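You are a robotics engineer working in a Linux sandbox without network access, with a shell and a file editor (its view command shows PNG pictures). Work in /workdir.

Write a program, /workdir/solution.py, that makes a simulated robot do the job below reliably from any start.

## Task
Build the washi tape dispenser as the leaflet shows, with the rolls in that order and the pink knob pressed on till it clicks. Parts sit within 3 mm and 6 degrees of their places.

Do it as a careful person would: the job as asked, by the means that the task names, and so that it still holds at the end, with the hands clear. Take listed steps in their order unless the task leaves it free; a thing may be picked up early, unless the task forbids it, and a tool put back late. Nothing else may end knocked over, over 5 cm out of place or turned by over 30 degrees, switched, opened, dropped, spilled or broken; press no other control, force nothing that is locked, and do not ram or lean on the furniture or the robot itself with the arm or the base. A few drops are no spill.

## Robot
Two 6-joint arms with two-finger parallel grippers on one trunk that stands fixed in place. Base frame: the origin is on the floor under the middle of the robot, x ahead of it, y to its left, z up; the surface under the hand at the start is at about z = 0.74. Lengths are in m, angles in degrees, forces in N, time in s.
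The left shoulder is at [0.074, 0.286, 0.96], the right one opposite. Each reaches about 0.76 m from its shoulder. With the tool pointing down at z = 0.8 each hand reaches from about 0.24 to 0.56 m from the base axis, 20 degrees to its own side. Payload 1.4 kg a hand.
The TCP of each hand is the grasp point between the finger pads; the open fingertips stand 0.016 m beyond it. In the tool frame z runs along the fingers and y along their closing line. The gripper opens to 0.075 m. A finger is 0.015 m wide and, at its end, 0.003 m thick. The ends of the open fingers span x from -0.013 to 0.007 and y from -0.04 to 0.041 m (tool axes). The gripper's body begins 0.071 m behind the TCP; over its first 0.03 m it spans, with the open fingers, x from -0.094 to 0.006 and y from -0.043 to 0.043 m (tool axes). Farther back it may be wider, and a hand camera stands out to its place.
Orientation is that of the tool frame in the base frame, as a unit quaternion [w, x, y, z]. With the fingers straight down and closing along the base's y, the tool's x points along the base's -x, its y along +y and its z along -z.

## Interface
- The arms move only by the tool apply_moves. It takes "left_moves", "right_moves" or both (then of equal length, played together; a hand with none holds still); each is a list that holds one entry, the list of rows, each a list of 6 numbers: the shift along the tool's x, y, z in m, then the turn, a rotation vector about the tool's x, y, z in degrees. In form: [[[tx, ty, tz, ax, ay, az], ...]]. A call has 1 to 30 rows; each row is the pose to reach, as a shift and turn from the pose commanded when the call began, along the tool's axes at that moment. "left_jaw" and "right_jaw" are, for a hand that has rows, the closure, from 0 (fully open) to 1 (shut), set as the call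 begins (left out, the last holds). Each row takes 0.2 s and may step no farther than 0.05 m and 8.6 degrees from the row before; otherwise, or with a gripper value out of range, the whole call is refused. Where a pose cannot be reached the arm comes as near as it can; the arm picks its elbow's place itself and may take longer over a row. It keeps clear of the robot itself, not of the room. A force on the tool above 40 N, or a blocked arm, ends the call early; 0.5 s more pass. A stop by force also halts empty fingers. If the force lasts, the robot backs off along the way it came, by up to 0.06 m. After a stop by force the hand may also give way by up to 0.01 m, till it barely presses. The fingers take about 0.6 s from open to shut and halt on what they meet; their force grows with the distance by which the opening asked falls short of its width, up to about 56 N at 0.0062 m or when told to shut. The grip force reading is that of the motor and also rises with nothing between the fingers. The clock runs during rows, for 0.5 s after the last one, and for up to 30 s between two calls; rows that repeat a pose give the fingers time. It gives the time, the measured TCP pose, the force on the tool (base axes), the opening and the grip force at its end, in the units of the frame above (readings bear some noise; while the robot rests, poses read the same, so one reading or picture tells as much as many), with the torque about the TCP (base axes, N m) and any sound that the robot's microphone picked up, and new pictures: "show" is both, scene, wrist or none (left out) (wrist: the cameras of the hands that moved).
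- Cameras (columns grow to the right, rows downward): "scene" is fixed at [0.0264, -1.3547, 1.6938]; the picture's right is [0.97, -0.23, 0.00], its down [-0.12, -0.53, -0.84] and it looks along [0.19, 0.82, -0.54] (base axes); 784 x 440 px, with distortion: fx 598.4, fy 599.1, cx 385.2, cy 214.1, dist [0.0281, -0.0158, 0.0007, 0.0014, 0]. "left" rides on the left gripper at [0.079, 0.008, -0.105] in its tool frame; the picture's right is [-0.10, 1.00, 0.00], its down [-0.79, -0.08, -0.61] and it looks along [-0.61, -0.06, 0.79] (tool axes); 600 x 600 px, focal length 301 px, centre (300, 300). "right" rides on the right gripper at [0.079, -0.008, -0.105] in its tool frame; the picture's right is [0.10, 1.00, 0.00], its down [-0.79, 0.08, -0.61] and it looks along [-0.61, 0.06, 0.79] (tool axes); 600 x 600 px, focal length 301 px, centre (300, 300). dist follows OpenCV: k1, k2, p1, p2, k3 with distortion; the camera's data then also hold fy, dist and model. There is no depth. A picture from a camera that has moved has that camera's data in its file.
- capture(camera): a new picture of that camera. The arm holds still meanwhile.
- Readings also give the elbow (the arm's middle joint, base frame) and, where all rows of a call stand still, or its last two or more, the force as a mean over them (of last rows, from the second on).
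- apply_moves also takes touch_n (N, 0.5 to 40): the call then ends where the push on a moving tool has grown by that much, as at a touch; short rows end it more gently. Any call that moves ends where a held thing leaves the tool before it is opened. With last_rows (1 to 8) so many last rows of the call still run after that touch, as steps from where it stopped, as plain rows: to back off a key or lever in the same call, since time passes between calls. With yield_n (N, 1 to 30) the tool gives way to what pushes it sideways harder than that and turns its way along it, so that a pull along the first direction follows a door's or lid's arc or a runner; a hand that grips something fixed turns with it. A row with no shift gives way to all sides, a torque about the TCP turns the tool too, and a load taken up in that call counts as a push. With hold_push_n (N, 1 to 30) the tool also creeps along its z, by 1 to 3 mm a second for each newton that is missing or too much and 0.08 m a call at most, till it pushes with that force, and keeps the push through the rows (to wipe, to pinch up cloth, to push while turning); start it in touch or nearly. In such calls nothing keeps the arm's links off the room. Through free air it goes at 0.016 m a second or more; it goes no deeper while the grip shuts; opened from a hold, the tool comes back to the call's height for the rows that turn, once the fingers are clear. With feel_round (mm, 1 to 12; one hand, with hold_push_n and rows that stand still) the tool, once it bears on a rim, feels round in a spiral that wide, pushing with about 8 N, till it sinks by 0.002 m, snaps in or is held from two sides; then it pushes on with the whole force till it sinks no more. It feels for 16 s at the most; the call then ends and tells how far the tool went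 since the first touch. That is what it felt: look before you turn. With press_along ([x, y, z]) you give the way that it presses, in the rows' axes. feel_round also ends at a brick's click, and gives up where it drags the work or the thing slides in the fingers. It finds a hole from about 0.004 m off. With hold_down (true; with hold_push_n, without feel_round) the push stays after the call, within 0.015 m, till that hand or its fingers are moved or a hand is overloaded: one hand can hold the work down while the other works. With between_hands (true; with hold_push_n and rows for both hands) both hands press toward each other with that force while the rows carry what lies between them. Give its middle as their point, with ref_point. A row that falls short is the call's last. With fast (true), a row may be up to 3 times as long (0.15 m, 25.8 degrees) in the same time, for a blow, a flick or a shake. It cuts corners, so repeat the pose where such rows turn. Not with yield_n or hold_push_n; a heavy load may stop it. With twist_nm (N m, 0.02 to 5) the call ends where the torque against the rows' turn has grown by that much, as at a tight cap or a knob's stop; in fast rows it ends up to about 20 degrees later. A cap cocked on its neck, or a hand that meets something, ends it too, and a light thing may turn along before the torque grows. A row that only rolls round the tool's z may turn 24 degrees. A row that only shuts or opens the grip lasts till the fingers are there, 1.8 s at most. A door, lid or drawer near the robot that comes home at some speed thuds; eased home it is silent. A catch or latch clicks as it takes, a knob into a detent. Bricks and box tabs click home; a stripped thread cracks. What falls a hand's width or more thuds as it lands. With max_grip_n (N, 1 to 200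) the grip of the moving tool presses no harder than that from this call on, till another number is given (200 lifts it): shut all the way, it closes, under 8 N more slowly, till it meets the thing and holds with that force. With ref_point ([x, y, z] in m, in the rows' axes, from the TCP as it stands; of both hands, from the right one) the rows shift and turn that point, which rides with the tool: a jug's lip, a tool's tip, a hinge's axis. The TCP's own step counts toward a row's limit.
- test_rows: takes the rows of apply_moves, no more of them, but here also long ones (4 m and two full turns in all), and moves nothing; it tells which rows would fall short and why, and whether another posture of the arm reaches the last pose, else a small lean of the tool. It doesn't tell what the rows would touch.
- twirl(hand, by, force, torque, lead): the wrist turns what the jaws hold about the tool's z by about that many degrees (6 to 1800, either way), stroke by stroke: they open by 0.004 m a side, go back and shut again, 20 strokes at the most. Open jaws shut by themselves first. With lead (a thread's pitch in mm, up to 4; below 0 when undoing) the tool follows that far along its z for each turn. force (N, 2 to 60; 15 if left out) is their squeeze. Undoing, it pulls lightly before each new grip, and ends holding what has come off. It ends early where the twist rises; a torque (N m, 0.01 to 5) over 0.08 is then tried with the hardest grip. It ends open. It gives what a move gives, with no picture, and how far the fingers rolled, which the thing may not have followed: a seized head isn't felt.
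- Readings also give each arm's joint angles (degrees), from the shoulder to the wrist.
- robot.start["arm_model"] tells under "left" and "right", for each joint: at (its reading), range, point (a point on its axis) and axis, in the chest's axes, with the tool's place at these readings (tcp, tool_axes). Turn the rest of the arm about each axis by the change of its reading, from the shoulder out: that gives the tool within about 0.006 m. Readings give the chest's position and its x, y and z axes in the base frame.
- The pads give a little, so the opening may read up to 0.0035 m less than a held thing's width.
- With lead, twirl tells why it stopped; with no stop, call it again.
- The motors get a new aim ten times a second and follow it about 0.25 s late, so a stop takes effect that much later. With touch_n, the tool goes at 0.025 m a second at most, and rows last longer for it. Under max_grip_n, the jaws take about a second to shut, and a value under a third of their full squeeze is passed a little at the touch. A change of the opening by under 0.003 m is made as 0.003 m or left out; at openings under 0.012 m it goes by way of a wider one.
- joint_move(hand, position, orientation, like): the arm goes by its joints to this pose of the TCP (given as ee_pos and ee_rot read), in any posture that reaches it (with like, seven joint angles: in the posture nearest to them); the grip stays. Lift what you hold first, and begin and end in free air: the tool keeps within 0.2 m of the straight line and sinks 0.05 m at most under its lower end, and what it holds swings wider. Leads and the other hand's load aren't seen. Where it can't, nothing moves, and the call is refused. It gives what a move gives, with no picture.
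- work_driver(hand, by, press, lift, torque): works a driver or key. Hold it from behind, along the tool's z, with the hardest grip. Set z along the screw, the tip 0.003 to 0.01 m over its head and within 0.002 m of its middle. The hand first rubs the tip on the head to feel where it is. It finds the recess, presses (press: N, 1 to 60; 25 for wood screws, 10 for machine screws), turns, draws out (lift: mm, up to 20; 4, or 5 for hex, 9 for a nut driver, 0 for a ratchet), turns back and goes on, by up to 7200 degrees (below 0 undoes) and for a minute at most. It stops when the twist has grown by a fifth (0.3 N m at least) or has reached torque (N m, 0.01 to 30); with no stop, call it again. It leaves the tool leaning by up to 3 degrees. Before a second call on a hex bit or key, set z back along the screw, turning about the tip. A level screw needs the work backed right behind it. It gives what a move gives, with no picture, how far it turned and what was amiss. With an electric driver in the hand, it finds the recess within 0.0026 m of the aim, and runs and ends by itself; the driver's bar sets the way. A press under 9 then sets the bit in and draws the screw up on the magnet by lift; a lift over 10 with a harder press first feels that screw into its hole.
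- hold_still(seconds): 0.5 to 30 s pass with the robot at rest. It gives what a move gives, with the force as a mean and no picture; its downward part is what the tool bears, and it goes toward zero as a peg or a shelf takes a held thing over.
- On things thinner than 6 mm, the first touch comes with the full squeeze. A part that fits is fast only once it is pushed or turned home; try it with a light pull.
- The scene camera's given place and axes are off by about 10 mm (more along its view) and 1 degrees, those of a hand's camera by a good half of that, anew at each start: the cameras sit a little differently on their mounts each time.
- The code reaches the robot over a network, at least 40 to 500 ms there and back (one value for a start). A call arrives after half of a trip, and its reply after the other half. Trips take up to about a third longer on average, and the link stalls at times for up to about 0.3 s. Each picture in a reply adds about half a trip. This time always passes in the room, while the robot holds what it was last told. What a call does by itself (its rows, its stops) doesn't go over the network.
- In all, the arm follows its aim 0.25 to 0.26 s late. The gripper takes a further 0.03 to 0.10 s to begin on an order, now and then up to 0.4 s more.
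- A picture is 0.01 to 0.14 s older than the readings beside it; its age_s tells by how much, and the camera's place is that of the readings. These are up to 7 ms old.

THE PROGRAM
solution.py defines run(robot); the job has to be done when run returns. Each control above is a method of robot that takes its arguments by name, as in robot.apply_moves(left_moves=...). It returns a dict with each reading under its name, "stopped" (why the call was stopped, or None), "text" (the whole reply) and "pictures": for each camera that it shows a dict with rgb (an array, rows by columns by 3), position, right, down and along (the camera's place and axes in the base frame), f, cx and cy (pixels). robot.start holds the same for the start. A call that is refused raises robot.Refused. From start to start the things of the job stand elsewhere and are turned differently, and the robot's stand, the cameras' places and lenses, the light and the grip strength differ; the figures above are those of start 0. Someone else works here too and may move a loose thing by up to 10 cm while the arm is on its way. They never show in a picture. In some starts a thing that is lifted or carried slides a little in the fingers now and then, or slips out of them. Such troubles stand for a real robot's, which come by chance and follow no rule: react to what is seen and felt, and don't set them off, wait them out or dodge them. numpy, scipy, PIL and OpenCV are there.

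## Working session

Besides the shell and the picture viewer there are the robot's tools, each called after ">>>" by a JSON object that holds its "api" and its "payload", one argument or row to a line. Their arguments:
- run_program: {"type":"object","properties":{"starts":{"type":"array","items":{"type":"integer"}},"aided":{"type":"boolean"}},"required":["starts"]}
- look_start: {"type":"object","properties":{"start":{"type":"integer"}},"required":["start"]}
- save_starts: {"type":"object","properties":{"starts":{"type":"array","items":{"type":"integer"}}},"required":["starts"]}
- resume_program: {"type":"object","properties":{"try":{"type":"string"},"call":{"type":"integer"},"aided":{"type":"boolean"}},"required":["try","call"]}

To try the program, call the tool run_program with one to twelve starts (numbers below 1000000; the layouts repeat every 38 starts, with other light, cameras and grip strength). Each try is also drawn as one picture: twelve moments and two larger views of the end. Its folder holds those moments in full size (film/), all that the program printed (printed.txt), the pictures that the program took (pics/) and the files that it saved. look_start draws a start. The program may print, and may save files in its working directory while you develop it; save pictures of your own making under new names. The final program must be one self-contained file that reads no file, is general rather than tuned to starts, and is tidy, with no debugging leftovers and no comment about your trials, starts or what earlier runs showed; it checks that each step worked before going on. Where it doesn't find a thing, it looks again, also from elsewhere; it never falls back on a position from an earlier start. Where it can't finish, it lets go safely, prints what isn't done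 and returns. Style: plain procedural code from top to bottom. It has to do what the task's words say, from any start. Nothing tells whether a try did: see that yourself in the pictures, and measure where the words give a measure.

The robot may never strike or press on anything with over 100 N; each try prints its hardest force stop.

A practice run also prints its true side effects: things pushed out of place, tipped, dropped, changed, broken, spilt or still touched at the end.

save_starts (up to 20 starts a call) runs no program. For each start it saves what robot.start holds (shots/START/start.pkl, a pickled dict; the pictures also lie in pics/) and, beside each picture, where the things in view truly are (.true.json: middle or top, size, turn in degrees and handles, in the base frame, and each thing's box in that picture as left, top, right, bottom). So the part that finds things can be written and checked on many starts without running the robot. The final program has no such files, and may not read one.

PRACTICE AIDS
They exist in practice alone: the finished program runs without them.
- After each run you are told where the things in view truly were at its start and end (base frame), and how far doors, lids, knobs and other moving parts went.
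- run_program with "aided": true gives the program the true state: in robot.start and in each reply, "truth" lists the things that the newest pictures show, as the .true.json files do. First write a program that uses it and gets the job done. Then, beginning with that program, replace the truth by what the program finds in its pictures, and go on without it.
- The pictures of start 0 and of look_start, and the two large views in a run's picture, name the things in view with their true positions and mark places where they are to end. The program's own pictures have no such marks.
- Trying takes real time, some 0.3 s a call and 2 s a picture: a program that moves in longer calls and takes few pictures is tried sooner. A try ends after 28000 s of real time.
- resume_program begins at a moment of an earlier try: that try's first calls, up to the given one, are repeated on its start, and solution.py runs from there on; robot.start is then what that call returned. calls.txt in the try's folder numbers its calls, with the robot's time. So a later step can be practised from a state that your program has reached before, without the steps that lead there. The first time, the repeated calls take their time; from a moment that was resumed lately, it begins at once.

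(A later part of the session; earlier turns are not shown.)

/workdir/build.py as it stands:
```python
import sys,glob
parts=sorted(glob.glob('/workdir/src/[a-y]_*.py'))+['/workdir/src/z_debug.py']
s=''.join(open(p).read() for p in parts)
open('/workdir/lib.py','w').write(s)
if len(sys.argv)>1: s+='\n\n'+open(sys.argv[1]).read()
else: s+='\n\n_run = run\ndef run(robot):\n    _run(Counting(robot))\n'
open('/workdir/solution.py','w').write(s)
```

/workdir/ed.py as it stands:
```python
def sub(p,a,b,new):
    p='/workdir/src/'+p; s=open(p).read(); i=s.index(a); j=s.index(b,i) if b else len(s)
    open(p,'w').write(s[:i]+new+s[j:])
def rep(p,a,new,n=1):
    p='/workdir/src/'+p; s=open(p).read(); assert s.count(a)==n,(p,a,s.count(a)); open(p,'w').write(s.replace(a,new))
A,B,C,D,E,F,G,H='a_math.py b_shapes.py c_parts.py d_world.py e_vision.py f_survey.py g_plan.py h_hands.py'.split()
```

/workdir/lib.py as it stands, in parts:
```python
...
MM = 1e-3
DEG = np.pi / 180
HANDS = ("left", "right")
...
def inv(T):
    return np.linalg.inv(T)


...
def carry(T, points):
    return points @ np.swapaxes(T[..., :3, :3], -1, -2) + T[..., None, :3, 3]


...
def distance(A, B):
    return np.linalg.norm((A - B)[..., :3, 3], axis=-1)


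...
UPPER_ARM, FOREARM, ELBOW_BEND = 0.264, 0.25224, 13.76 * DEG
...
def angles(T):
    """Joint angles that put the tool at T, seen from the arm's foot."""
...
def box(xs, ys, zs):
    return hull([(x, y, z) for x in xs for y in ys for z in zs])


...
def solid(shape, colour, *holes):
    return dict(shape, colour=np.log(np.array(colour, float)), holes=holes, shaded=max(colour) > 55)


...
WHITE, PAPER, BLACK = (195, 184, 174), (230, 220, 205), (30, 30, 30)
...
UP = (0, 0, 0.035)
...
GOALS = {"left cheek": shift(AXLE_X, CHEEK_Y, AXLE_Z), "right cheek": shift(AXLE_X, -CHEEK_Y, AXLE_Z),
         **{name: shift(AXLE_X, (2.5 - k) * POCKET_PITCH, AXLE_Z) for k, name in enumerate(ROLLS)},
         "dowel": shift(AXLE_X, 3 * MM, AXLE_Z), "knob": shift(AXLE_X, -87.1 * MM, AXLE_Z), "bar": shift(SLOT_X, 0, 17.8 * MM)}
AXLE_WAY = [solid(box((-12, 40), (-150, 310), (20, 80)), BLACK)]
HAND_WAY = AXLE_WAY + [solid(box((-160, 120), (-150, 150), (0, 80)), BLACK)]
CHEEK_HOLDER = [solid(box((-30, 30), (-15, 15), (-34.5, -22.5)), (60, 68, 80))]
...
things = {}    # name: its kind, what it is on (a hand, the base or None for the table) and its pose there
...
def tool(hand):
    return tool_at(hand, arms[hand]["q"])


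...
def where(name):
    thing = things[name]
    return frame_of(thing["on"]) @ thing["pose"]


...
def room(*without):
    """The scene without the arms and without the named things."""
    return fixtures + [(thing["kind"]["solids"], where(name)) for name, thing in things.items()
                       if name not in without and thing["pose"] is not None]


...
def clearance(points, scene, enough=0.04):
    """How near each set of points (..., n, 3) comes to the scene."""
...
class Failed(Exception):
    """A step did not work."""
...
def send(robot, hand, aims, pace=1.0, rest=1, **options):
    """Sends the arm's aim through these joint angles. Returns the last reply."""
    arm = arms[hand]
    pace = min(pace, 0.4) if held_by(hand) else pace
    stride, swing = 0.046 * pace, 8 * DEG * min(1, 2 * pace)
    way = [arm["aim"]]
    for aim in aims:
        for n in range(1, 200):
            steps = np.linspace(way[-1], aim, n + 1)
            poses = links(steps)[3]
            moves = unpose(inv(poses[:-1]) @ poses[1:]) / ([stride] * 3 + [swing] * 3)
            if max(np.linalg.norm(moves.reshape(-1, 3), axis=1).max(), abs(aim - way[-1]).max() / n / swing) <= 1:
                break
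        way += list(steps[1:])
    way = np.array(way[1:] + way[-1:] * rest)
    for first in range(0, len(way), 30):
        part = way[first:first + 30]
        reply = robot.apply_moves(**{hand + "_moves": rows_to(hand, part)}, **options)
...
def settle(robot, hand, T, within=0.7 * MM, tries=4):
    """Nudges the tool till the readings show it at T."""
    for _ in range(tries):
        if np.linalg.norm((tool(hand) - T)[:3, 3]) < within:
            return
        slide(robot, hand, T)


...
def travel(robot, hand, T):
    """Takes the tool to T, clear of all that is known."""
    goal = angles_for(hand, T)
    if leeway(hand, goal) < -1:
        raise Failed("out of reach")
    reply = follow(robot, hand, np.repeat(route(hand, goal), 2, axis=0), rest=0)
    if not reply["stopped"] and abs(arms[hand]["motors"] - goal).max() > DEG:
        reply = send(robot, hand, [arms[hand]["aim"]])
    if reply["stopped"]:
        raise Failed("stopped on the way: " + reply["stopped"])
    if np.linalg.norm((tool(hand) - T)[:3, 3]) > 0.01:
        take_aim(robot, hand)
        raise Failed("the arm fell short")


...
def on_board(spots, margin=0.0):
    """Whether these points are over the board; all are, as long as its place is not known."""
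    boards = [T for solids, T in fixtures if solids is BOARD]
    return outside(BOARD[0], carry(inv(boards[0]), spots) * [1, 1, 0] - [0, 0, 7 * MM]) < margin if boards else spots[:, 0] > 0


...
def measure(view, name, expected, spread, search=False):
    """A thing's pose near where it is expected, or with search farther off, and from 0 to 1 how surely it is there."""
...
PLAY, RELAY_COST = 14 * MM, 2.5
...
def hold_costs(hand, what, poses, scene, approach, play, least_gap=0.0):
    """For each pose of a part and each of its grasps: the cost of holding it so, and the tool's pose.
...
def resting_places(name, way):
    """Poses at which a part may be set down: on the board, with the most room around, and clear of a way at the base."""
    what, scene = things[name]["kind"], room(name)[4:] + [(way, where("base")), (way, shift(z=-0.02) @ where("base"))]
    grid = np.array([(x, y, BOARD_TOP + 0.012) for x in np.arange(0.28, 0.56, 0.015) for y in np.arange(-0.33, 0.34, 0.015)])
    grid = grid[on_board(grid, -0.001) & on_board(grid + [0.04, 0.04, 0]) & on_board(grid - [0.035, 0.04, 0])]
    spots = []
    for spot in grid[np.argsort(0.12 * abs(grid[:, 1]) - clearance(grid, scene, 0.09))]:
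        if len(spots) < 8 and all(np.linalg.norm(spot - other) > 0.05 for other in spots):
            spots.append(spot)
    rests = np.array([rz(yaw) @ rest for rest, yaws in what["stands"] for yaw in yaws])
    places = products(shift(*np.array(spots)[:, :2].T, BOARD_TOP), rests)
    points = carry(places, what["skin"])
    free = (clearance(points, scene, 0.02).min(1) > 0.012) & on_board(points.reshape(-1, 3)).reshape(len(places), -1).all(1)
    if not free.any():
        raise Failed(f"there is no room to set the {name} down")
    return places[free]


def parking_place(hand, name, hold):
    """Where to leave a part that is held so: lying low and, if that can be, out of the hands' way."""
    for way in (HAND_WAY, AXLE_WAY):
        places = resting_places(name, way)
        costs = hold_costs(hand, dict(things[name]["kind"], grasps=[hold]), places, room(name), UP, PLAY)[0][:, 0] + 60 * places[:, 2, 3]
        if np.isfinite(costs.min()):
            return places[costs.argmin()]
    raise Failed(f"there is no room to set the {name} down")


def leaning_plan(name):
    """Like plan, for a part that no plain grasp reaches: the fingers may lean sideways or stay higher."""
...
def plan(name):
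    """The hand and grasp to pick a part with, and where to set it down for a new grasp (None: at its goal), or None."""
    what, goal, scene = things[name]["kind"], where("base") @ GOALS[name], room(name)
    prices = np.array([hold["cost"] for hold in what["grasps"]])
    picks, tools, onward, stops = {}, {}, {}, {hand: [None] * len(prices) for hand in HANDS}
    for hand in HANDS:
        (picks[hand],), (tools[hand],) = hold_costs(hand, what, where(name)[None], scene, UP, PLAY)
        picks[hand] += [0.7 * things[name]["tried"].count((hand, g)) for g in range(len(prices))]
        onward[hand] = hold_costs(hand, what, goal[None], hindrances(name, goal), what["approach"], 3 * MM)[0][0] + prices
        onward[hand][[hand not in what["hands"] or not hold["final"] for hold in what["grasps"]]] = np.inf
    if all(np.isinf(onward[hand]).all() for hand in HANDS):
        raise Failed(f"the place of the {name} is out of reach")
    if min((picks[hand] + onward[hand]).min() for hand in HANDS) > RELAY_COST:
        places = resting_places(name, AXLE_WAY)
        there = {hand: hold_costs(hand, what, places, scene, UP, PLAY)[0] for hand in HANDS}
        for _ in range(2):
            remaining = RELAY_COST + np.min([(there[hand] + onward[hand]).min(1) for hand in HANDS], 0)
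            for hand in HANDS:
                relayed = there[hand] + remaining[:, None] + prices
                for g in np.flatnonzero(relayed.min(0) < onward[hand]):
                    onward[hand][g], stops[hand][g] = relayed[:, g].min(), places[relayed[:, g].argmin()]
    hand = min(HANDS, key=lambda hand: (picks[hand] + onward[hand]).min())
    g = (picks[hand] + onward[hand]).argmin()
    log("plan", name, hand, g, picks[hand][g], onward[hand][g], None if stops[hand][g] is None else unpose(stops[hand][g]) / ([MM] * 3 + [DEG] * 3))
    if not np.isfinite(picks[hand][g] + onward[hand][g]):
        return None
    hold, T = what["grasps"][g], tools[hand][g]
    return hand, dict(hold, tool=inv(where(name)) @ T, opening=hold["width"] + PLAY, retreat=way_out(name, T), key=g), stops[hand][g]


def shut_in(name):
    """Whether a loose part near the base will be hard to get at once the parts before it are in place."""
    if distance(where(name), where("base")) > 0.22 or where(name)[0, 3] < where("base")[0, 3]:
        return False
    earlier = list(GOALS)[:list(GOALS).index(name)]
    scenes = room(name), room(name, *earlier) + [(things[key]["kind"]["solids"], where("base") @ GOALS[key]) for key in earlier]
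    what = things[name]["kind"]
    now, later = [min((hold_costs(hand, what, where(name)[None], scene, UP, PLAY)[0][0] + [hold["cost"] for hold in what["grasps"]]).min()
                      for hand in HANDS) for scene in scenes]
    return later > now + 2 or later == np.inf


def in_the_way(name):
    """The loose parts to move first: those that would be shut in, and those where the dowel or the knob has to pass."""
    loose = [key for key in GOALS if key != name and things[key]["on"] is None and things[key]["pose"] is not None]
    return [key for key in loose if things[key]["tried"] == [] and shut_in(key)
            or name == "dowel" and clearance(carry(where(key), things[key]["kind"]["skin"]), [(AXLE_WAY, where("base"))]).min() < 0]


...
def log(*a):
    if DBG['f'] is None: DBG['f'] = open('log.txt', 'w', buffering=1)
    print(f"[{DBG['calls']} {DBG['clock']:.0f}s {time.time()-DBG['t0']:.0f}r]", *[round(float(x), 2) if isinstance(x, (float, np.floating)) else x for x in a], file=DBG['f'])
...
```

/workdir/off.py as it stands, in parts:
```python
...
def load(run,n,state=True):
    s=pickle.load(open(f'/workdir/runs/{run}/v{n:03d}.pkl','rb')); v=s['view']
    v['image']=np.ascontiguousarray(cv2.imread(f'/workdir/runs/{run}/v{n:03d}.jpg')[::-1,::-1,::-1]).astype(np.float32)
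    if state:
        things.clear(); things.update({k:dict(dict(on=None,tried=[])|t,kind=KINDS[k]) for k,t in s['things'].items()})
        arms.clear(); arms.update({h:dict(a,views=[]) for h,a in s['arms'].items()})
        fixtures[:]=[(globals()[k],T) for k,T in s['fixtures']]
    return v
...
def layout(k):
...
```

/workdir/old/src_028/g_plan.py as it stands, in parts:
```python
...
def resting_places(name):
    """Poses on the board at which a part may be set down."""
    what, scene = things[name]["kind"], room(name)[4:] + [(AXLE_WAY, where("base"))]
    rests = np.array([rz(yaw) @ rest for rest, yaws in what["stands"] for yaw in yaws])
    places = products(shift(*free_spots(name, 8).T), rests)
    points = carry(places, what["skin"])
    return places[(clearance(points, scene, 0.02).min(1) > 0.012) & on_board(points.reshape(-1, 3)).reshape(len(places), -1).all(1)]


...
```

```bash
cd /workdir; python3 - <<'E'
exec(open('/workdir/ed.py').read())
rep(D,'''    """Sends the arm's aim through these joint angles. Returns the last reply."""''','''    """Sends the arm's aim through these joint angles, the slower the straighter its elbow is. Returns the last reply."""''')
rep(D,'''    stride, swing = 0.046 * pace, 8 * DEG * min(1, 2 * pace)
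    way = [arm["aim"]]
    for aim in aims:
''','''    way = [arm["aim"]]
    for aim in aims:
        bend = min(aim[2], way[-1][2]) - ELBOW_BEND
        stride, swing = 0.046 * pace, 8 * DEG * min(1, 2 * pace, max(0.3, bend / (45 * DEG)))
''')
rep(D,'''    if np.linalg.norm((tool(hand) - T)[:3, 3]) > 0.01:''','''    if distance(tool(hand), T) > 0.018:''')
rep(D,'''        if np.linalg.norm((tool(hand) - T)[:3, 3]) < within:''','''        if distance(tool(hand), T) < within:''')
rep(C,'''HAND_WAY = AXLE_WAY + [solid(box((-160, 120), (-150, 150), (0, 80)), BLACK)]''','''KNOB_ROOM = AXLE_WAY + [solid(box((-55, 70), (-275, -92), (20, 80)), BLACK)]
HAND_ROOM = KNOB_ROOM + [solid(box((-160, 120), (-150, 150), (0, 80)), BLACK)]''')
rep(G,'for way in (HAND_WAY, AXLE_WAY):','for way in (HAND_ROOM, KNOB_ROOM, []):')
rep(G,'''    free = (clearance(points, scene, 0.02).min(1) > 0.012) & on_board(points.reshape(-1, 3)).reshape(len(places), -1).all(1)
    if not free.any():
        raise Failed(f"there is no room to set the {name} down")
    return places[free]''','''    return places[(clearance(points, scene, 0.02).min(1) > 0.012) & on_board(points.reshape(-1, 3)).reshape(len(places), -1).all(1)]''')
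rep(G,'''        places = resting_places(name, way)
        costs = hold_costs(hand, dict(things[name]["kind"], grasps=[hold]), places, room(name), UP, PLAY)[0][:, 0] + 60 * places[:, 2, 3]
        if np.isfinite(costs.min()):
            return places[costs.argmin()]''','''        places = resting_places(name, way)
        if len(places):
            costs = hold_costs(hand, dict(things[name]["kind"], grasps=[hold]), places, room(name), UP, PLAY)[0][:, 0]
            if np.isfinite(costs.min()):
                return places[np.argmin(costs + 60 * places[:, 2, 3])]''')
rep(G,'''    if min((picks[hand] + onward[hand]).min() for hand in HANDS) > RELAY_COST:
        places = resting_places(name, AXLE_WAY)
''','''    direct = min((picks[hand] + onward[hand]).min() for hand in HANDS)
    places = resting_places(name, AXLE_WAY) if direct > RELAY_COST else []
    if len(places):
''')
rep(G,'''    return later > now + 2 or later == np.inf''','''    return later >= (1 if name == "bar" else now + 2)''')
rep(G,'''            or name == "dowel" and clearance(carry(where(key), things[key]["kind"]["skin"]), [(AXLE_WAY, where("base"))]).min() < 0]''',
'''            or name in ("dowel", "knob") and clearance(carry(where(key), things[key]["kind"]["skin"]), [(KNOB_ROOM, where("base"))]).min() < 0]''')
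E
python3 build.py; cat > t4.py <<'E'
exec(open('/workdir/off.py').read())
for k in range(int(sys.argv[1]),38,2):
    layout(k); out=[]
    for name in ('left cheek','dowel'):
        if name=='dowel':
            for n in list(GOALS)[:8]: things[n].update(on='base',pose=GOALS[n])
        for part in in_the_way(name):
            try:
                p=plan(part); kind='plain' if p else 'lean'
                hand,hold,_=p or leaning_plan(part)
                P=parking_place(hand,part,hold); things[part]['tried'].append(0)
                out.append((name[:4],part,kind,hand,((inv(where('base'))@P)[:3,3]/MM).round().tolist())); things[part]['pose']=P
            except Failed as e: out.append((name,part,str(e)))
    if out: print(k,out)
E
export OMP_NUM_THREADS=1 OPENBLAS_NUM_THREADS=1; python3 t4.py 0 > o0.txt 2>&1 & python3 t4.py 1 > o1.txt 2>&1; wait; cat o0.txt o1.txt | sort -n
```

```text
3 [('dowe', 'bar', 'plain', 'right', [-96.0, -56.0, 14.0])]
15 [('dowe', 'bar', 'plain', 'left', [-106.0, 249.0, 14.0])]
20 [('dowe', 'bar', 'plain', 'right', [-46.0, -346.0, 14.0])]
23 [('left', 'green', 'lean', 'left', [-91.0, 249.0, 7.0])]
29 [('left', 'bar', 'lean', 'left', [-166.0, -236.0, 14.0])]
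30 [('left', 'bar', 'plain', 'left', [-136.0, -321.0, 14.0])]
31 [('left', 'bar', 'plain', 'right', [-91.0, 264.0, 14.0])]
32 [('dowe', 'bar', 'plain', 'left', [-76.0, 349.0, 14.0])]
33 [('left', 'red', 'plain', 'right', [-111.0, -351.0, 7.0])]
34 [('dowe', 'bar', 'plain', 'right', [-116.0, -251.0, 14.0])]
35 [('dowe', 'bar', 'plain', 'left', [-76.0, 349.0, 14.0])]
37 [('left', 'bar', 'plain', 'right', [-111.0, -251.0, 14.0])]
```

```bash
cd /workdir; cat > t5.py <<'E'
exec(open('/workdir/off.py').read())
import glob
for d in sorted(glob.glob('runs/04[09]_*')+glob.glob('runs/037_*')):
    if '214' in d or '224' in d: continue
    n=int(sorted(glob.glob(d+'/v*.pkl'))[-1][-7:-4])
    v=load(d.split('/')[1],n); out=[]
    for name in ('left cheek','right cheek','knob'):
        T,s=measure(v,name,where(name),(1,2,5,3,2,1),search=True)
        out.append(f"{name[:4]} {s:.2f} {((T-where(name))[:3,3]/MM).round(0)}")
    print(d[5:],v['hand'][0],*out)
E
python3 t5.py
```

```text
037_start114 l left 1.00 [ 0. -0.  0.] righ 0.38 [-0. -0.  1.] knob 0.00 [0. 0. 0.]
037_start117 r left 0.09 [-1.  1. -3.] righ 0.79 [ 0.  1. -0.] knob 0.74 [ 1. -0.  0.]
037_start119 l left 0.77 [ 0.  0. -0.] righ 0.26 [0. 0. 1.] knob 0.00 [0. 0. 0.]
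037_start124 l left 0.96 [ 0. -1. -0.] righ 0.31 [0. 0. 1.] knob 0.00 [0. 0. 0.]
037_start131 r left 0.21 [ 1.  0. -0.] righ 0.61 [-1. -2.  2.] knob 0.65 [ 0. -1.  1.]
037_start133 r left 0.02 [-0.  0.  1.] righ 0.79 [0. 0. 1.] knob 0.00 [ 0. -1.  1.]
037_start134 r left 0.05 [-0. -0.  0.] righ 0.81 [0. 0. 0.] knob 0.73 [ 0. -1. -0.]
037_start137 l left 0.31 [ 0. -0.  0.] righ 0.26 [ 2. -0. -0.] knob 0.00 [0. 0. 0.]
037_start140 l left 0.95 [-0.  0.  1.] righ 0.29 [0. 0. 2.] knob 0.00 [0. 0. 0.]
037_start146 l left 0.86 [-0. -1.  0.] righ 0.14 [-1. -0. -2.] knob 0.00 [0. 0. 0.]
037_start147 l left 1.00 [ 0.  0. -0.] righ 0.21 [0. 0. 0.] knob 0.00 [0. 0. 0.]
037_start149 l left 0.87 [0. 0. 0.] righ 0.12 [1. 0. 2.] knob 0.00 [0. 0. 0.]
040_start153 l left 0.99 [ 0.  0. -0.] righ 0.34 [0. 0. 1.] knob 0.00 [0. 0. 0.]
040_start159 l left 0.88 [ 0. -1.  1.] righ 0.16 [0. 0. 1.] knob 0.00 [0. 0. 0.]
040_start160 l left 0.82 [0. 0. 1.] righ 0.16 [ 0. -0.  1.] knob 0.00 [0. 0. 0.]
040_start161 r left 0.07 [ 0. -0.  1.] righ 0.87 [ 1. -0.  0.] knob 0.64 [ 2. -2. -0.]
040_start163 l left 1.00 [ 0.  0. -0.] righ 0.38 [0. 0. 1.] knob 0.00 [0. 0. 0.]
040_start164 r left 0.25 [0. 0. 0.] righ 0.88 [ 0. -0.  0.] knob 0.79 [-0. -0.  1.]
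040_start165 r left 0.25 [ 0. -0.  1.] righ 0.81 [-0.  0.  1.] knob 0.87 [ 1. -1.  1.]
040_start166 l left 0.91 [ 1. -0.  1.] righ 0.16 [0. 1. 2.] knob 0.00 [0. 0. 0.]
040_start167 l left 0.79 [0. 1. 0.] righ 0.27 [0. 0. 1.] knob 0.00 [0. 0. 0.]
040_start168 l left 0.90 [ 0. -1. -0.] righ 0.42 [-0. -0.  1.] knob 0.00 [0. 0. 0.]
040_start170 l left 0.83 [0. 0. 0.] righ 0.29 [0. 0. 1.] knob 0.00 [0. 0. 0.]
040_start173 l left 0.89 [-0. -1.  0.] righ 0.41 [-0. -1.  1.] knob 0.00 [0. 0. 0.]
049_start190 l left 0.76 [0. 1. 0.] righ 0.37 [0. 0. 1.] knob 0.00 [0. 0. 0.]
049_start212 l left 1.00 [ 0. -0.  0.] righ 0.20 [-0. -0.  0.] knob 0.00 [0. 0. 0.]
049_start215 l left 0.88 [ 4. -1.  1.] righ 0.30 [1. 0. 1.] knob 0.00 [0. 0. 0.]
049_start217 l left 0.93 [ 1. -0. -0.] righ 0.42 [0. 0. 1.] knob 0.00 [0. 0. 0.]
049_start218 l left 0.50 [2. 2. 2.] righ 0.21 [ 1.  0. -0.] knob 0.00 [0. 0. 0.]
049_start219 l left 0.45 [ 1. -1.  1.] righ 0.38 [1. 0. 1.] knob 0.00 [0. 0. 0.]
049_start220 r left 0.04 [ 0. -0. -2.] righ 0.60 [0. 0. 1.] knob 0.78 [2. 3. 0.]
049_start221 r left 0.07 [-0.  0.  1.] righ 0.06 [-0. -0. -1.] knob 0.27 [1. 1. 4.]
049_start226 l left 0.68 [0. 0. 0.] righ 0.22 [0. 0. 1.] knob 0.00 [0. 0. 0.]
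049_start227 r left 0.12 [ 0.  0. -3.] righ 0.58 [2. 1. 1.] knob 0.67 [ 3.  0. -0.]
```

>>> {"api": "run_program", "payload": {
  "starts": [214,221,224,258,265,248,231,243,257,251,260,252]
}}

```text
start 214: the program ran to its end; ended at 831 s after 408 calls; force stops 0; side effects: none; picture: runs/051_start214/film.png
truly, at the start (base frame, m): dispenser cheek middle [0.44, 0.3, 0.773], turned -90.0 degrees; dispenser cheek middle [0.44, -0.04, 0.773], turned -90.0 degrees; patterned roll middle [0.687, -0.037, 0.753], turned 107.0 degrees; patterned roll middle [0.452, 0.45, 0.753], turned 133.0 degrees; patterned roll middle [0.514, -0.2, 0.753], turned -86.0 degrees; patterned roll middle [0.656, 0.407, 0.753], turned 46.0 degrees; patterned roll middle [0.664, -0.136, 0.753], turned 128.0 degrees; patterned roll middle [0.69, 0.33, 0.753], turned -97.0 degrees; dowel middle [0.413, 0.131, 0.767], turned 0.0 degrees; tear bar middle [0.456, 0.08, 0.762], turned 88.0 degrees; end knob middle [0.377, -0.095, 0.755], turned -178.0 degrees; taping board middle [0.53, 0.13, 0.751], turned -90.0 degrees; dispenser base middle [0.576, 0.13, 0.76], turned -90.0 degrees
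truly, at the end (base frame, m): dispenser cheek middle [0.591, 0.203, 0.777], turned -90.0 degrees; dispenser cheek middle [0.59, 0.057, 0.777], turned -90.0 degrees; patterned roll middle [0.591, 0.183, 0.785], turned -1.0 degrees; patterned roll middle [0.59, 0.162, 0.784], turned -1.0 degrees; patterned roll middle [0.591, 0.141, 0.784], turned -2.0 degrees; patterned roll middle [0.591, 0.12, 0.784], turned 178.0 degrees; patterned roll middle [0.591, 0.098, 0.784], turned -1.0 degrees; patterned roll middle [0.592, 0.077, 0.784], turned 0.0 degrees; dowel middle [0.591, 0.134, 0.784], turned 0.0 degrees; tear bar middle [0.543, 0.13, 0.766], turned 90.0 degrees; end knob middle [0.591, 0.042, 0.784], turned 0.0 degrees

start 221: the program ran to its end; ended at 938 s after 463 calls; force stops 0; side effects: none; picture: runs/051_start221/film.png
truly, at the start (base frame, m): dispenser cheek middle [0.34, 0.1, 0.773], turned -90.0 degrees; dispenser cheek middle [0.34, -0.24, 0.773], turned -90.0 degrees; patterned roll middle [0.407, -0.299, 0.753], turned -154.0 degrees; patterned roll middle [0.376, -0.008, 0.753], turned 58.0 degrees; patterned roll middle [0.435, -0.402, 0.753], turned 69.0 degrees; patterned roll middle [0.409, 0.093, 0.753], turned 176.0 degrees; patterned roll middle [0.255, -0.338, 0.752], turned -103.0 degrees; patterned roll middle [0.347, 0.276, 0.753], turned -73.0 degrees; dowel middle [0.313, -0.069, 0.767], turned 0.0 degrees; tear bar middle [0.582, -0.091, 0.762], turned 87.0 degrees; end knob middle [0.549, -0.242, 0.755], turned 3.0 degrees; taping board middle [0.43, -0.07, 0.751], turned -90.0 degrees; dispenser base middle [0.476, -0.07, 0.76], turned -90.0 degrees; tape dispenser leaflet middle [0.72, -0.184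, 0.873], turned -93.0 degrees
truly, at the end (base frame, m): dispenser cheek middle [0.491, 0.003, 0.777], turned -90.0 degrees; dispenser cheek middle [0.489, -0.143, 0.777], turned -91.0 degrees; patterned roll middle [0.491, -0.018, 0.784], turned -1.0 degrees; patterned roll middle [0.49, -0.038, 0.785], turned -1.0 degrees; patterned roll middle [0.489, -0.059, 0.785], turned -3.0 degrees; patterned roll middle [0.491, -0.081, 0.784], turned -2.0 degrees; patterned roll middle [0.489, -0.101, 0.785], turned 180.0 degrees; patterned roll middle [0.49, -0.123, 0.785], turned -180.0 degrees; dowel middle [0.49, -0.065, 0.784], turned -1.0 degrees; tear bar middle [0.443, -0.07, 0.766], turned 90.0 degrees; end knob middle [0.489, -0.157, 0.783], turned 179.0 degrees

start 224: the program ran to its end; ended at 876 s after 415 calls; force stops 0; side effects: none; picture: runs/051_start224/film.png
truly, at the start (base frame, m): dispenser cheek middle [0.44, 0.15, 0.773], turned -90.0 degrees; dispenser cheek middle [0.44, -0.19, 0.773], turned -90.0 degrees; patterned roll middle [0.607, -0.347, 0.753], turned 80.0 degrees; patterned roll middle [0.571, 0.299, 0.753], turned -73.0 degrees; patterned roll middle [0.488, -0.381, 0.753], turned -20.0 degrees; patterned roll middle [0.555, 0.125, 0.753], turned 36.0 degrees; patterned roll middle [0.353, -0.096, 0.751], turned 22.0 degrees; patterned roll middle [0.412, 0.197, 0.753], turned -171.0 degrees; dowel middle [0.413, -0.019, 0.767], turned 0.0 degrees; tear bar middle [0.542, -0.247, 0.762], turned 142.0 degrees; end knob middle [0.632, -0.174, 0.755], turned 124.0 degrees
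truly, at the end (base frame, m): dispenser cheek middle [0.591, 0.052, 0.777], turned -90.0 degrees; dispenser cheek middle [0.59, -0.094, 0.777], turned -90.0 degrees; patterned roll middle [0.59, 0.032, 0.784], turned -2.0 degrees; patterned roll middle [0.591, 0.011, 0.784], turned -2.0 degrees; patterned roll middle [0.591, -0.01, 0.784], turned -2.0 degrees; patterned roll middle [0.59, -0.031, 0.784], turned 178.0 degrees; patterned roll middle [0.591, -0.053, 0.784], turned 179.0 degrees; patterned roll middle [0.59, -0.073, 0.784], turned 0.0 degrees; dowel middle [0.591, -0.017, 0.783], turned 0.0 degrees; tear bar middle [0.543, -0.021, 0.766], turned -90.0 degrees; end knob middle [0.591, -0.109, 0.783], turned 0.0 degrees

start 258: the program ran to its end; ended at 1084 s after 439 calls; force stops 0; side effects: none; picture: runs/051_start258/film.png
truly, at the start (base frame, m): dispenser cheek middle [0.34, 0.25, 0.773], turned -90.0 degrees; dispenser cheek middle [0.34, -0.09, 0.773], turned -90.0 degrees; patterned roll middle [0.329, -0.049, 0.753], turned 90.0 degrees; patterned roll middle [0.393, 0.435, 0.753], turned -89.0 degrees; patterned roll middle [0.418, -0.235, 0.753], turned -107.0 degrees; patterned roll middle [0.254, 0.119, 0.751], turned 167.0 degrees; patterned roll middle [0.273, -0.259, 0.753], turned -67.0 degrees; patterned roll middle [0.502, 0.439, 0.753], turned 4.0 degrees; dowel middle [0.313, 0.081, 0.767], turned 0.0 degrees; tear bar middle [0.578, 0.014, 0.762], turned -89.0 degrees; end knob middle [0.548, -0.103, 0.755], turned 23.0 degrees; taping board middle [0.43, 0.08, 0.751], turned -90.0 degrees; dispenser base middle [0.476, 0.08, 0.76], turned -90.0 degrees
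truly, at the end (base frame, m): dispenser cheek middle [0.492, 0.152, 0.777], turned -90.0 degrees; dispenser cheek middle [0.491, 0.007, 0.777], turned -90.0 degrees; patterned roll middle [0.491, 0.132, 0.785], turned 178.0 degrees; patterned roll middle [0.491, 0.112, 0.784], turned 179.0 degrees; patterned roll middle [0.491, 0.091, 0.784], turned 179.0 degrees; patterned roll middle [0.492, 0.069, 0.784], turned -2.0 degrees; patterned roll middle [0.491, 0.048, 0.785], turned -1.0 degrees; patterned roll middle [0.491, 0.027, 0.784], turned 0.0 degrees; dowel middle [0.492, 0.083, 0.784], turned 0.0 degrees; tear bar middle [0.444, 0.08, 0.766], turned 90.0 degrees; end knob middle [0.492, -0.008, 0.784], turned 0.0 degrees

start 265: the program ran to its end; ended at 762 s after 378 calls; force stops 0; side effects: none; picture: runs/051_start265/film.png
truly, at the start (base frame, m): dispenser cheek middle [0.39, 0.15, 0.773], turned -90.0 degrees; dispenser cheek middle [0.39, -0.19, 0.773], turned -90.0 degrees; patterned roll middle [0.548, -0.317, 0.753], turned 101.0 degrees; patterned roll middle [0.596, 0.165, 0.753], turned 41.0 degrees; patterned roll middle [0.339, -0.288, 0.753], turned -178.0 degrees; patterned roll middle [0.347, 0.289, 0.753], turned 73.0 degrees; patterned roll middle [0.552, -0.172, 0.753], turned 17.0 degrees; patterned roll middle [0.431, 0.214, 0.753], turned -106.0 degrees; dowel middle [0.363, -0.019, 0.767], turned 0.0 degrees; tear bar middle [0.638, -0.076, 0.762], turned -108.0 degrees; end knob middle [0.611, -0.276, 0.755], turned 33.0 degrees; taping board middle [0.48, -0.02, 0.751], turned -90.0 degrees; dispenser base middle [0.526, -0.02, 0.76], turned -90.0 degrees
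truly, at the end (base frame, m): dispenser cheek middle [0.541, 0.053, 0.777], turned -90.0 degrees; dispenser cheek middle [0.541, -0.093, 0.777], turned -90.0 degrees; patterned roll middle [0.54, 0.032, 0.784], turned -1.0 degrees; patterned roll middle [0.54, 0.011, 0.784], turned 178.0 degrees; patterned roll middle [0.541, -0.009, 0.784], turned -1.0 degrees; patterned roll middle [0.541, -0.031, 0.784], turned -180.0 degrees; patterned roll middle [0.54, -0.051, 0.784], turned 2.0 degrees; patterned roll middle [0.541, -0.073, 0.784], turned -179.0 degrees; dowel middle [0.541, -0.017, 0.784], turned 0.0 degrees; tear bar middle [0.493, -0.02, 0.766], turned -90.0 degrees; end knob middle [0.542, -0.109, 0.783], turned 0.0 degrees

start 248: the program ran to its end; ended at 965 s after 392 calls; force stops 0; side effects: none; picture: runs/051_start248/film.png
truly, at the start (base frame, m): dispenser cheek middle [0.34, 0.2, 0.773], turned -90.0 degrees; dispenser cheek middle [0.34, -0.14, 0.773], turned -90.0 degrees; patterned roll middle [0.517, -0.24, 0.753], turned -54.0 degrees; patterned roll middle [0.578, 0.156, 0.753], turned 174.0 degrees; patterned roll middle [0.539, -0.316, 0.753], turned -35.0 degrees; patterned roll middle [0.514, 0.33, 0.753], turned 116.0 degrees; patterned roll middle [0.312, -0.295, 0.753], turned 168.0 degrees; patterned roll middle [0.359, 0.272, 0.753], turned -131.0 degrees; dowel middle [0.313, 0.031, 0.767], turned 0.0 degrees; tear bar middle [0.468, -0.141, 0.762], turned -147.0 degrees; end knob middle [0.573, -0.043, 0.755], turned 43.0 degrees; taping board middle [0.43, 0.03, 0.751], turned -90.0 degrees; dispenser base middle [0.476, 0.03, 0.76], turned -90.0 degrees
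truly, at the end (base frame, m): dispenser cheek middle [0.491, 0.102, 0.777], turned -90.0 degrees; dispenser cheek middle [0.491, -0.044, 0.777], turned -90.0 degrees; patterned roll middle [0.49, 0.082, 0.784], turned 179.0 degrees; patterned roll middle [0.49, 0.061, 0.784], turned 179.0 degrees; patterned roll middle [0.491, 0.04, 0.784], turned 179.0 degrees; patterned roll middle [0.49, 0.019, 0.784], turned 179.0 degrees; patterned roll middle [0.49, -0.002, 0.784], turned -1.0 degrees; patterned roll middle [0.49, -0.023, 0.784], turned -180.0 degrees; dowel middle [0.49, 0.033, 0.783], turned 0.0 degrees; tear bar middle [0.444, 0.03, 0.766], turned -90.0 degrees; end knob middle [0.49, -0.059, 0.783], turned 180.0 degrees

start 231: the program ran to its end; ended at 864 s after 394 calls; force stops 0; side effects: none; picture: runs/051_start231/film.png
truly, at the start (base frame, m): dispenser cheek middle [0.39, 0.15, 0.773], turned -90.0 degrees; dispenser cheek middle [0.39, -0.19, 0.773], turned -90.0 degrees; patterned roll middle [0.627, -0.295, 0.753], turned -110.0 degrees; patterned roll middle [0.553, 0.132, 0.753], turned -96.0 degrees; patterned roll middle [0.448, -0.328, 0.753], turned -94.0 degrees; patterned roll middle [0.617, 0.205, 0.753], turned -177.0 degrees; patterned roll middle [0.466, -0.176, 0.753], turned -29.0 degrees; patterned roll middle [0.639, 0.091, 0.753], turned -7.0 degrees; dowel middle [0.363, -0.019, 0.767], turned 0.0 degrees; tear bar middle [0.535, -0.192, 0.762], turned -100.0 degrees; end knob middle [0.373, -0.325, 0.755], turned -177.0 degrees; taping board middle [0.48, -0.02, 0.751], turned -90.0 degrees; dispenser base middle [0.526, -0.02, 0.76], turned -90.0 degrees
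truly, at the end (base frame, m): dispenser cheek middle [0.541, 0.052, 0.777], turned -90.0 degrees; dispenser cheek middle [0.541, -0.093, 0.777], turned -90.0 degrees; patterned roll middle [0.54, 0.032, 0.784], turned 179.0 degrees; patterned roll middle [0.54, 0.011, 0.784], turned -2.0 degrees; patterned roll middle [0.54, -0.01, 0.784], turned 179.0 degrees; patterned roll middle [0.541, -0.031, 0.784], turned 179.0 degrees; patterned roll middle [0.54, -0.052, 0.784], turned 1.0 degrees; patterned roll middle [0.541, -0.073, 0.784], turned 180.0 degrees; dowel middle [0.542, -0.017, 0.784], turned 0.0 degrees; tear bar middle [0.494, -0.02, 0.766], turned -90.0 degrees; end knob middle [0.541, -0.109, 0.783], turned 180.0 degrees

start 243: the program ran to its end; ended at 793 s after 370 calls; force stops 0; side effects: none; picture: runs/051_start243/film.png
truly, at the start (base frame, m): dispenser cheek middle [0.34, 0.25, 0.773], turned -90.0 degrees; dispenser cheek middle [0.34, -0.09, 0.773], turned -90.0 degrees; patterned roll middle [0.494, -0.249, 0.753], turned 105.0 degrees; patterned roll middle [0.386, 0.445, 0.753], turned -147.0 degrees; patterned roll middle [0.387, -0.239, 0.753], turned -87.0 degrees; patterned roll middle [0.421, 0.309, 0.753], turned 108.0 degrees; patterned roll middle [0.55, -0.103, 0.753], turned 136.0 degrees; patterned roll middle [0.377, 0.126, 0.753], turned -71.0 degrees; dowel middle [0.313, 0.081, 0.767], turned 0.0 degrees; tear bar middle [0.391, -0.047, 0.762], turned 178.0 degrees; end knob middle [0.256, 0.004, 0.753], turned -114.0 degrees; taping board middle [0.43, 0.08, 0.751], turned -90.0 degrees; dispenser base middle [0.476, 0.08, 0.76], turned -90.0 degrees; tape dispenser leaflet middle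 [0.73, 0.152, 0.873], turned -85.0 degrees
truly, at the end (base frame, m): dispenser cheek middle [0.491, 0.152, 0.777], turned -90.0 degrees; dispenser cheek middle [0.491, 0.007, 0.777], turned -90.0 degrees; patterned roll middle [0.49, 0.132, 0.784], turned -1.0 degrees; patterned roll middle [0.491, 0.111, 0.784], turned -2.0 degrees; patterned roll middle [0.491, 0.09, 0.784], turned 178.0 degrees; patterned roll middle [0.491, 0.069, 0.785], turned 179.0 degrees; patterned roll middle [0.49, 0.048, 0.784], turned 0.0 degrees; patterned roll middle [0.49, 0.028, 0.784], turned -179.0 degrees; dowel middle [0.491, 0.083, 0.783], turned 0.0 degrees; tear bar middle [0.444, 0.08, 0.766], turned 90.0 degrees; end knob middle [0.491, -0.009, 0.783], turned 0.0 degrees

start 257: the program ran to its end; ended at 818 s after 415 calls; force stops 0; side effects: none; picture: runs/051_start257/film.png
truly, at the start (base frame, m): dispenser cheek middle [0.49, 0.15, 0.773], turned -90.0 degrees; dispenser cheek middle [0.49, -0.19, 0.773], turned -90.0 degrees; patterned roll middle [0.412, -0.317, 0.753], turned 129.0 degrees; patterned roll middle [0.466, 0.27, 0.753], turned 161.0 degrees; patterned roll middle [0.564, -0.228, 0.753], turned -139.0 degrees; patterned roll middle [0.735, 0.254, 0.753], turned -8.0 degrees; patterned roll middle [0.525, 0.075, 0.753], turned -116.0 degrees; patterned roll middle [0.616, 0.283, 0.753], turned 131.0 degrees; dowel middle [0.463, -0.019, 0.767], turned 0.0 degrees; tear bar middle [0.737, 0.083, 0.762], turned -71.0 degrees; end knob middle [0.547, -0.374, 0.755], turned 162.0 degrees; taping board middle [0.58, -0.02, 0.751], turned -90.0 degrees; dispenser base middle [0.626, -0.02, 0.76], turned -90.0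 degrees
truly, at the end (base frame, m): dispenser cheek middle [0.642, 0.052, 0.777], turned -90.0 degrees; dispenser cheek middle [0.641, -0.094, 0.777], turned -90.0 degrees; patterned roll middle [0.642, 0.032, 0.785], turned 179.0 degrees; patterned roll middle [0.64, 0.011, 0.784], turned 178.0 degrees; patterned roll middle [0.642, -0.01, 0.784], turned 179.0 degrees; patterned roll middle [0.642, -0.03, 0.785], turned -1.0 degrees; patterned roll middle [0.642, -0.052, 0.784], turned 180.0 degrees; patterned roll middle [0.641, -0.073, 0.785], turned 180.0 degrees; dowel middle [0.642, -0.017, 0.784], turned -1.0 degrees; tear bar middle [0.594, -0.02, 0.766], turned -90.0 degrees; end knob middle [0.641, -0.109, 0.783], turned 179.0 degrees

start 251: the program ran to its end; ended at 988 s after 446 calls; force stops 0; side effects: none; picture: runs/051_start251/film.png
truly, at the start (base frame, m): dispenser cheek middle [0.49, 0.25, 0.773], turned -90.0 degrees; dispenser cheek middle [0.49, -0.09, 0.773], turned -90.0 degrees; patterned roll middle [0.561, -0.187, 0.753], turned -62.0 degrees; patterned roll middle [0.565, 0.446, 0.753], turned -137.0 degrees; patterned roll middle [0.619, -0.27, 0.753], turned 7.0 degrees; patterned roll middle [0.72, 0.106, 0.753], turned 118.0 degrees; patterned roll middle [0.433, -0.166, 0.753], turned 33.0 degrees; patterned roll middle [0.736, 0.304, 0.753], turned 133.0 degrees; dowel middle [0.463, 0.081, 0.767], turned 0.0 degrees; tear bar middle [0.52, 0.158, 0.762], turned 103.0 degrees; end knob middle [0.468, -0.234, 0.755], turned -42.0 degrees
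truly, at the end (base frame, m): dispenser cheek middle [0.641, 0.152, 0.777], turned -90.0 degrees; dispenser cheek middle [0.641, 0.006, 0.777], turned -90.0 degrees; patterned roll middle [0.641, 0.132, 0.784], turned 179.0 degrees; patterned roll middle [0.64, 0.111, 0.784], turned 179.0 degrees; patterned roll middle [0.641, 0.09, 0.785], turned 178.0 degrees; patterned roll middle [0.641, 0.068, 0.784], turned 179.0 degrees; patterned roll middle [0.641, 0.047, 0.784], turned -2.0 degrees; patterned roll middle [0.641, 0.027, 0.784], turned 1.0 degrees; dowel middle [0.642, 0.082, 0.784], turned 0.0 degrees; tear bar middle [0.594, 0.079, 0.766], turned 90.0 degrees; end knob middle [0.641, -0.009, 0.783], turned 180.0 degrees

start 260: the program ran to its end; ended at 798 s after 390 calls; force stops 0; side effects: none; picture: runs/051_start260/film.png
truly, at the start (base frame, m): dispenser cheek middle [0.34, 0.15, 0.773], turned -90.0 degrees; dispenser cheek middle [0.34, -0.19, 0.773], turned -90.0 degrees; patterned roll middle [0.297, -0.377, 0.753], turned 163.0 degrees; patterned roll middle [0.272, 0.239, 0.753], turned -8.0 degrees; patterned roll middle [0.439, -0.22, 0.753], turned -160.0 degrees; patterned roll middle [0.566, 0.29, 0.753], turned -86.0 degrees; patterned roll middle [0.3, -0.261, 0.753], turned 136.0 degrees; patterned roll middle [0.569, 0.02, 0.753], turned 7.0 degrees; dowel middle [0.313, -0.019, 0.767], turned 0.0 degrees; tear bar middle [0.491, 0.108, 0.762], turned -11.0 degrees; end knob middle [0.587, -0.274, 0.755], turned 127.0 degrees; taping board middle [0.43, -0.02, 0.751], turned -90.0 degrees; dispenser base middle [0.476, -0.02, 0.76], turned -90.0 degrees
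truly, at the end (base frame, m): dispenser cheek middle [0.491, 0.052, 0.777], turned -90.0 degrees; dispenser cheek middle [0.491, -0.093, 0.777], turned -90.0 degrees; patterned roll middle [0.491, 0.032, 0.784], turned 0.0 degrees; patterned roll middle [0.491, 0.011, 0.784], turned 179.0 degrees; patterned roll middle [0.491, -0.01, 0.784], turned -1.0 degrees; patterned roll middle [0.491, -0.031, 0.784], turned -1.0 degrees; patterned roll middle [0.489, -0.052, 0.784], turned -1.0 degrees; patterned roll middle [0.489, -0.073, 0.784], turned 180.0 degrees; dowel middle [0.491, -0.017, 0.784], turned 0.0 degrees; tear bar middle [0.443, -0.02, 0.766], turned -90.0 degrees; end knob middle [0.491, -0.109, 0.783], turned 0.0 degrees

start 252: the program ran to its end; ended at 927 s after 450 calls; force stops 0; side effects: none; picture: runs/051_start252/film.png
truly, at the start (base frame, m): dispenser cheek middle [0.44, 0.3, 0.773], turned -90.0 degrees; dispenser cheek middle [0.44, -0.04, 0.773], turned -90.0 degrees; patterned roll middle [0.687, -0.037, 0.753], turned 107.0 degrees; patterned roll middle [0.452, 0.45, 0.753], turned 133.0 degrees; patterned roll middle [0.514, -0.2, 0.753], turned -86.0 degrees; patterned roll middle [0.656, 0.407, 0.753], turned 46.0 degrees; patterned roll middle [0.664, -0.136, 0.753], turned 129.0 degrees; patterned roll middle [0.69, 0.33, 0.753], turned -97.0 degrees; dowel middle [0.413, 0.131, 0.767], turned 0.0 degrees; tear bar middle [0.456, 0.08, 0.762], turned 88.0 degrees; end knob middle [0.377, -0.095, 0.755], turned -178.0 degrees; taping board middle [0.53, 0.13, 0.751], turned -90.0 degrees; dispenser base middle [0.576, 0.13, 0.76], turned -90.0 degrees
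truly, at the end (base frame, m): dispenser cheek middle [0.59, 0.203, 0.777], turned -90.0 degrees; dispenser cheek middle [0.591, 0.057, 0.777], turned -90.0 degrees; patterned roll middle [0.591, 0.183, 0.784], turned -1.0 degrees; patterned roll middle [0.591, 0.161, 0.784], turned -2.0 degrees; patterned roll middle [0.591, 0.141, 0.784], turned -1.0 degrees; patterned roll middle [0.59, 0.12, 0.784], turned 178.0 degrees; patterned roll middle [0.591, 0.098, 0.784], turned -1.0 degrees; patterned roll middle [0.591, 0.077, 0.784], turned 0.0 degrees; dowel middle [0.59, 0.133, 0.783], turned 1.0 degrees; tear bar middle [0.543, 0.13, 0.766], turned 90.0 degrees; end knob middle [0.591, 0.042, 0.783], turned 1.0 degrees
```

```bash
cd /workdir; cat > lg.sh <<'E'
#!/bin/bash
for r in "$@"; do for d in /workdir/runs/${r}_*; do echo "== $(basename $d) $(grep ' down ' $d/log.txt | grep -v 'set down' | awk '{printf "%s ", substr($5,1,3)}')pecks $(grep -c peck $d/log.txt) dowel $(grep -c 'dowel at' $d/log.txt)"; grep "FAILED\|GAVE\|TEXT" $d/log.txt | grep -v "heard: snap'\]\|left the tool" | sed 's/ [0-9]*s [0-9]*r//' | cut -c1-110 | head -${N:-8};  cat $d/printed.txt | tail -5; done; done
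E
./lg.sh 051
```

```text
== 051_start214 lef lef rig red ora yel gre blu pur bar pecks 1 dowel 9
== 051_start221 lef rig red ora ora yel gre blu pur bar pecks 1 dowel 8
[54] FAILED the bar is not where it was
[225] FAILED the fingers do not get round the blue
[367] FAILED the bar has moved
[374] FAILED the bar is not where it was
[391] FAILED the bar is not where it was
[406] FAILED out of reach
[412] FAILED the bar is not where it was
== 051_start224 lef rig red ora yel gre blu pur bar pecks 1 dowel 10
[227] FAILED the blue slipped out of the fingers
[384] FAILED the bar slipped out of the fingers
== 051_start231 lef lef rig rig red ora yel gre blu pur bar pecks 1 dowel 10
== 051_start243 lef rig red ora yel gre blu pur bar pecks 1 dowel 8
== 051_start248 lef rig red ora yel gre blu pur bar pecks 1 dowel 8
== 051_start251 lef rig rig red ora yel gre blu pur bar pecks 1 dowel 17
[413] TEXT left ['heard: snap', 'stopped in row 8 (left hand): the arm was blocked; the commanded pose is now 
[414] TEXT right ['heard: snap', 'stopped in row 8 (left hand): the arm was blocked; the commanded pose is now
== 051_start252 lef rig red ora yel gre blu pur bar pecks 1 dowel 9
[221] FAILED the green slipped out of the fingers
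== 051_start257 lef rig red ora yel gre blu pur bar pecks 1 dowel 9
[380] TEXT left ['heard: snap', 'stopped in row 8 (left hand): the arm was blocked; the commanded pose is now 
[381] TEXT right ['heard: snap', 'stopped in row 8 (left hand): the arm was blocked; the commanded pose is now
== 051_start258 lef lef lef lef rig red red ora yel gre blu pur bar pecks 1 dowel 9
[227] FAILED the green is not where it was
[371] FAILED the knob is not where it was
== 051_start260 lef rig red ora yel gre blu pur bar pecks 1 dowel 8
[264] FAILED the purple is not where it was
== 051_start265 lef rig red ora yel gre blu pur bar pecks 2 dowel 8
```

```bash
cd /workdir; grep -v "still moving\|askew" runs/051_start221/log.txt | awk -F'[][ ]' '($2>=48 && $2<=75) || ($2>=362 && $2<=445)' | grep "VIEW\|FAILED\|plan\|measure bar\|agreed\|spot bar" | sed 's/ [0-9]*s [0-9]*r//' | cut -c1-110 | awk '/measure/{m++; if(m>1) next} !/measure/{m=0} {print}' | head -70
```

```text
[48] VIEW 19 right
[48] measure bar 0.99 1.0 1.0 [-0.37 -1.94  2.13] [ 0.62 -0.99 -0.71]
[48] spot bar [604.24 -89.67 759.29]
[48] plan bar right 21 1.52 1.99 None
[54] VIEW 20 right
[54] measure bar 0.25 1.0 0.98 [ 1.58  1.97 -2.36] [9.83 8.46 0.38]
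[54] FAILED the bar is not where it was
[57] plan left cheek left 3 0.05 0.21 None
[62] VIEW 21 left
[67] VIEW 22 left
[71] VIEW 23 left
[73] VIEW 24 left
[362] VIEW 94 right
[362] measure bar 0.97 1.0 1.0 [ 1.59 -0.42  1.75] [ 3.22  1.28 -1.49]
[362] agreed bar 0 0.97 [607.53 -88.41 757.74  -3.62  -2.24 178.91]
[362] agreed bar 0 0.0 [465.24 -70.01 764.02   0.24   0.72   0.54]
[362] plan bar right 38 1.76 3.74 None
[367] VIEW 95 right
[367] measure bar 0.58 1.0 0.96 [-5.14  2.09 -4.08] [14.44 -2.55 -0.29]
[367] FAILED the bar has moved
[369] plan bar left 0 inf 5.57 [400.   0. 760.   0.   0. 150.]
[374] VIEW 96 right
[374] measure bar 0.06 1.0 0.02 [-2.    0.08  2.45] [2.49 0.74 0.26]
[374] FAILED the bar is not where it was
[380] VIEW 97 right
[382] VIEW 98 right
[384] VIEW 99 right
[384] measure bar 0.8 1.0 0.83 [ 4.45 46.81 -6.89] [-31.07  -2.41  19.21]
[384] agreed bar 0 0.83 [592.65 -91.54 775.08  63.54  -0.65 163.85]
[384] agreed bar 0 0.01 [465.24 -70.01 764.02   0.24   0.72   0.54]
[384] plan bar left 0 inf 5.57 [400.   0. 760.   0.   0. 150.]
[391] VIEW 100 right
[391] measure bar 0.18 1.0 0.05 [-3.8   1.76  4.06] [-0.99 -5.69  0.16]
[391] FAILED the bar is not where it was
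[398] VIEW 101 right
[400] VIEW 102 right
[402] VIEW 103 right
[402] measure bar 0.69 1.0 0.97 [  0.44 -19.41   1.62] [ 12.59   2.88 -11.25]
[402] agreed bar 0 0.67 [605.61 -88.66 763.4   35.56  -1.55 174.  ]
[402] agreed bar 0 0.05 [465.24 -70.01 764.02   0.24   0.72   0.54]
[402] measure bar 0.98 1.0 1.0 [ 0.6  -1.14  2.42] [-1.73 -3.34 -1.52]
[402] agreed bar 1 0.98 [606.07 -88.59 759.62  -3.82  -0.85 177.43]
[402] plan bar right 37 0.7 3.76 None
[406] VIEW 104 right
[406] measure bar 0.91 1.0 1.0 [ 0.19  2.27 -0.36] [4.69 4.38 0.01]
[406] FAILED out of reach
[409] plan bar right 39 3.79 3.87 None
[412] VIEW 105 right
[412] measure bar 0.21 1.0 0.51 [-0.6  -7.95 -2.44] [4.44 2.7  0.94]
[412] FAILED the bar is not where it was
[418] VIEW 106 right
[420] VIEW 107 right
[422] VIEW 108 right
[422] measure bar 0.94 1.0 1.0 [ 2.12 -2.06  3.24] [-0.79 -3.23 -3.42]
[422] agreed bar 0 0.93 [ 610.31  -87.13  755.95    3.45    4.37 -179.64]
[422] agreed bar 0 0.0 [465.24 -70.01 764.02   0.24   0.72   0.54]
[422] plan bar left 0 inf 5.57 [400.   0. 760.   0.   0. 150.]
[427] VIEW 109 left
[427] measure bar 0.71 1.0 1.0 [-0.5  -1.49 -0.05] [-0.44 -7.03  0.08]
[430] VIEW 110 left
[430] measure bar 0.58 1.0 1.0 [ 0.3  -1.39  0.06] [-0.34 -2.65 -0.38]
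[438] VIEW 111 left
[441] plan bar left 20 0.08 1.57 None
[444] VIEW 112 left
[444] measure bar 0.89 1.0 0.99 [ 0.61  0.41 -0.27] [-5.04  7.89  3.21]
```

```bash
cd /workdir; python3 show.py 051_start221 4 1.2 20:160,200,460,500 95:160,200,460,500 96:160,200,460,500 99:150,150,450,450 100:160,200,460,500 104:160,200,460,500 105:160,200,460,500 109:160,200,460,500
```

```text
(no output)
```

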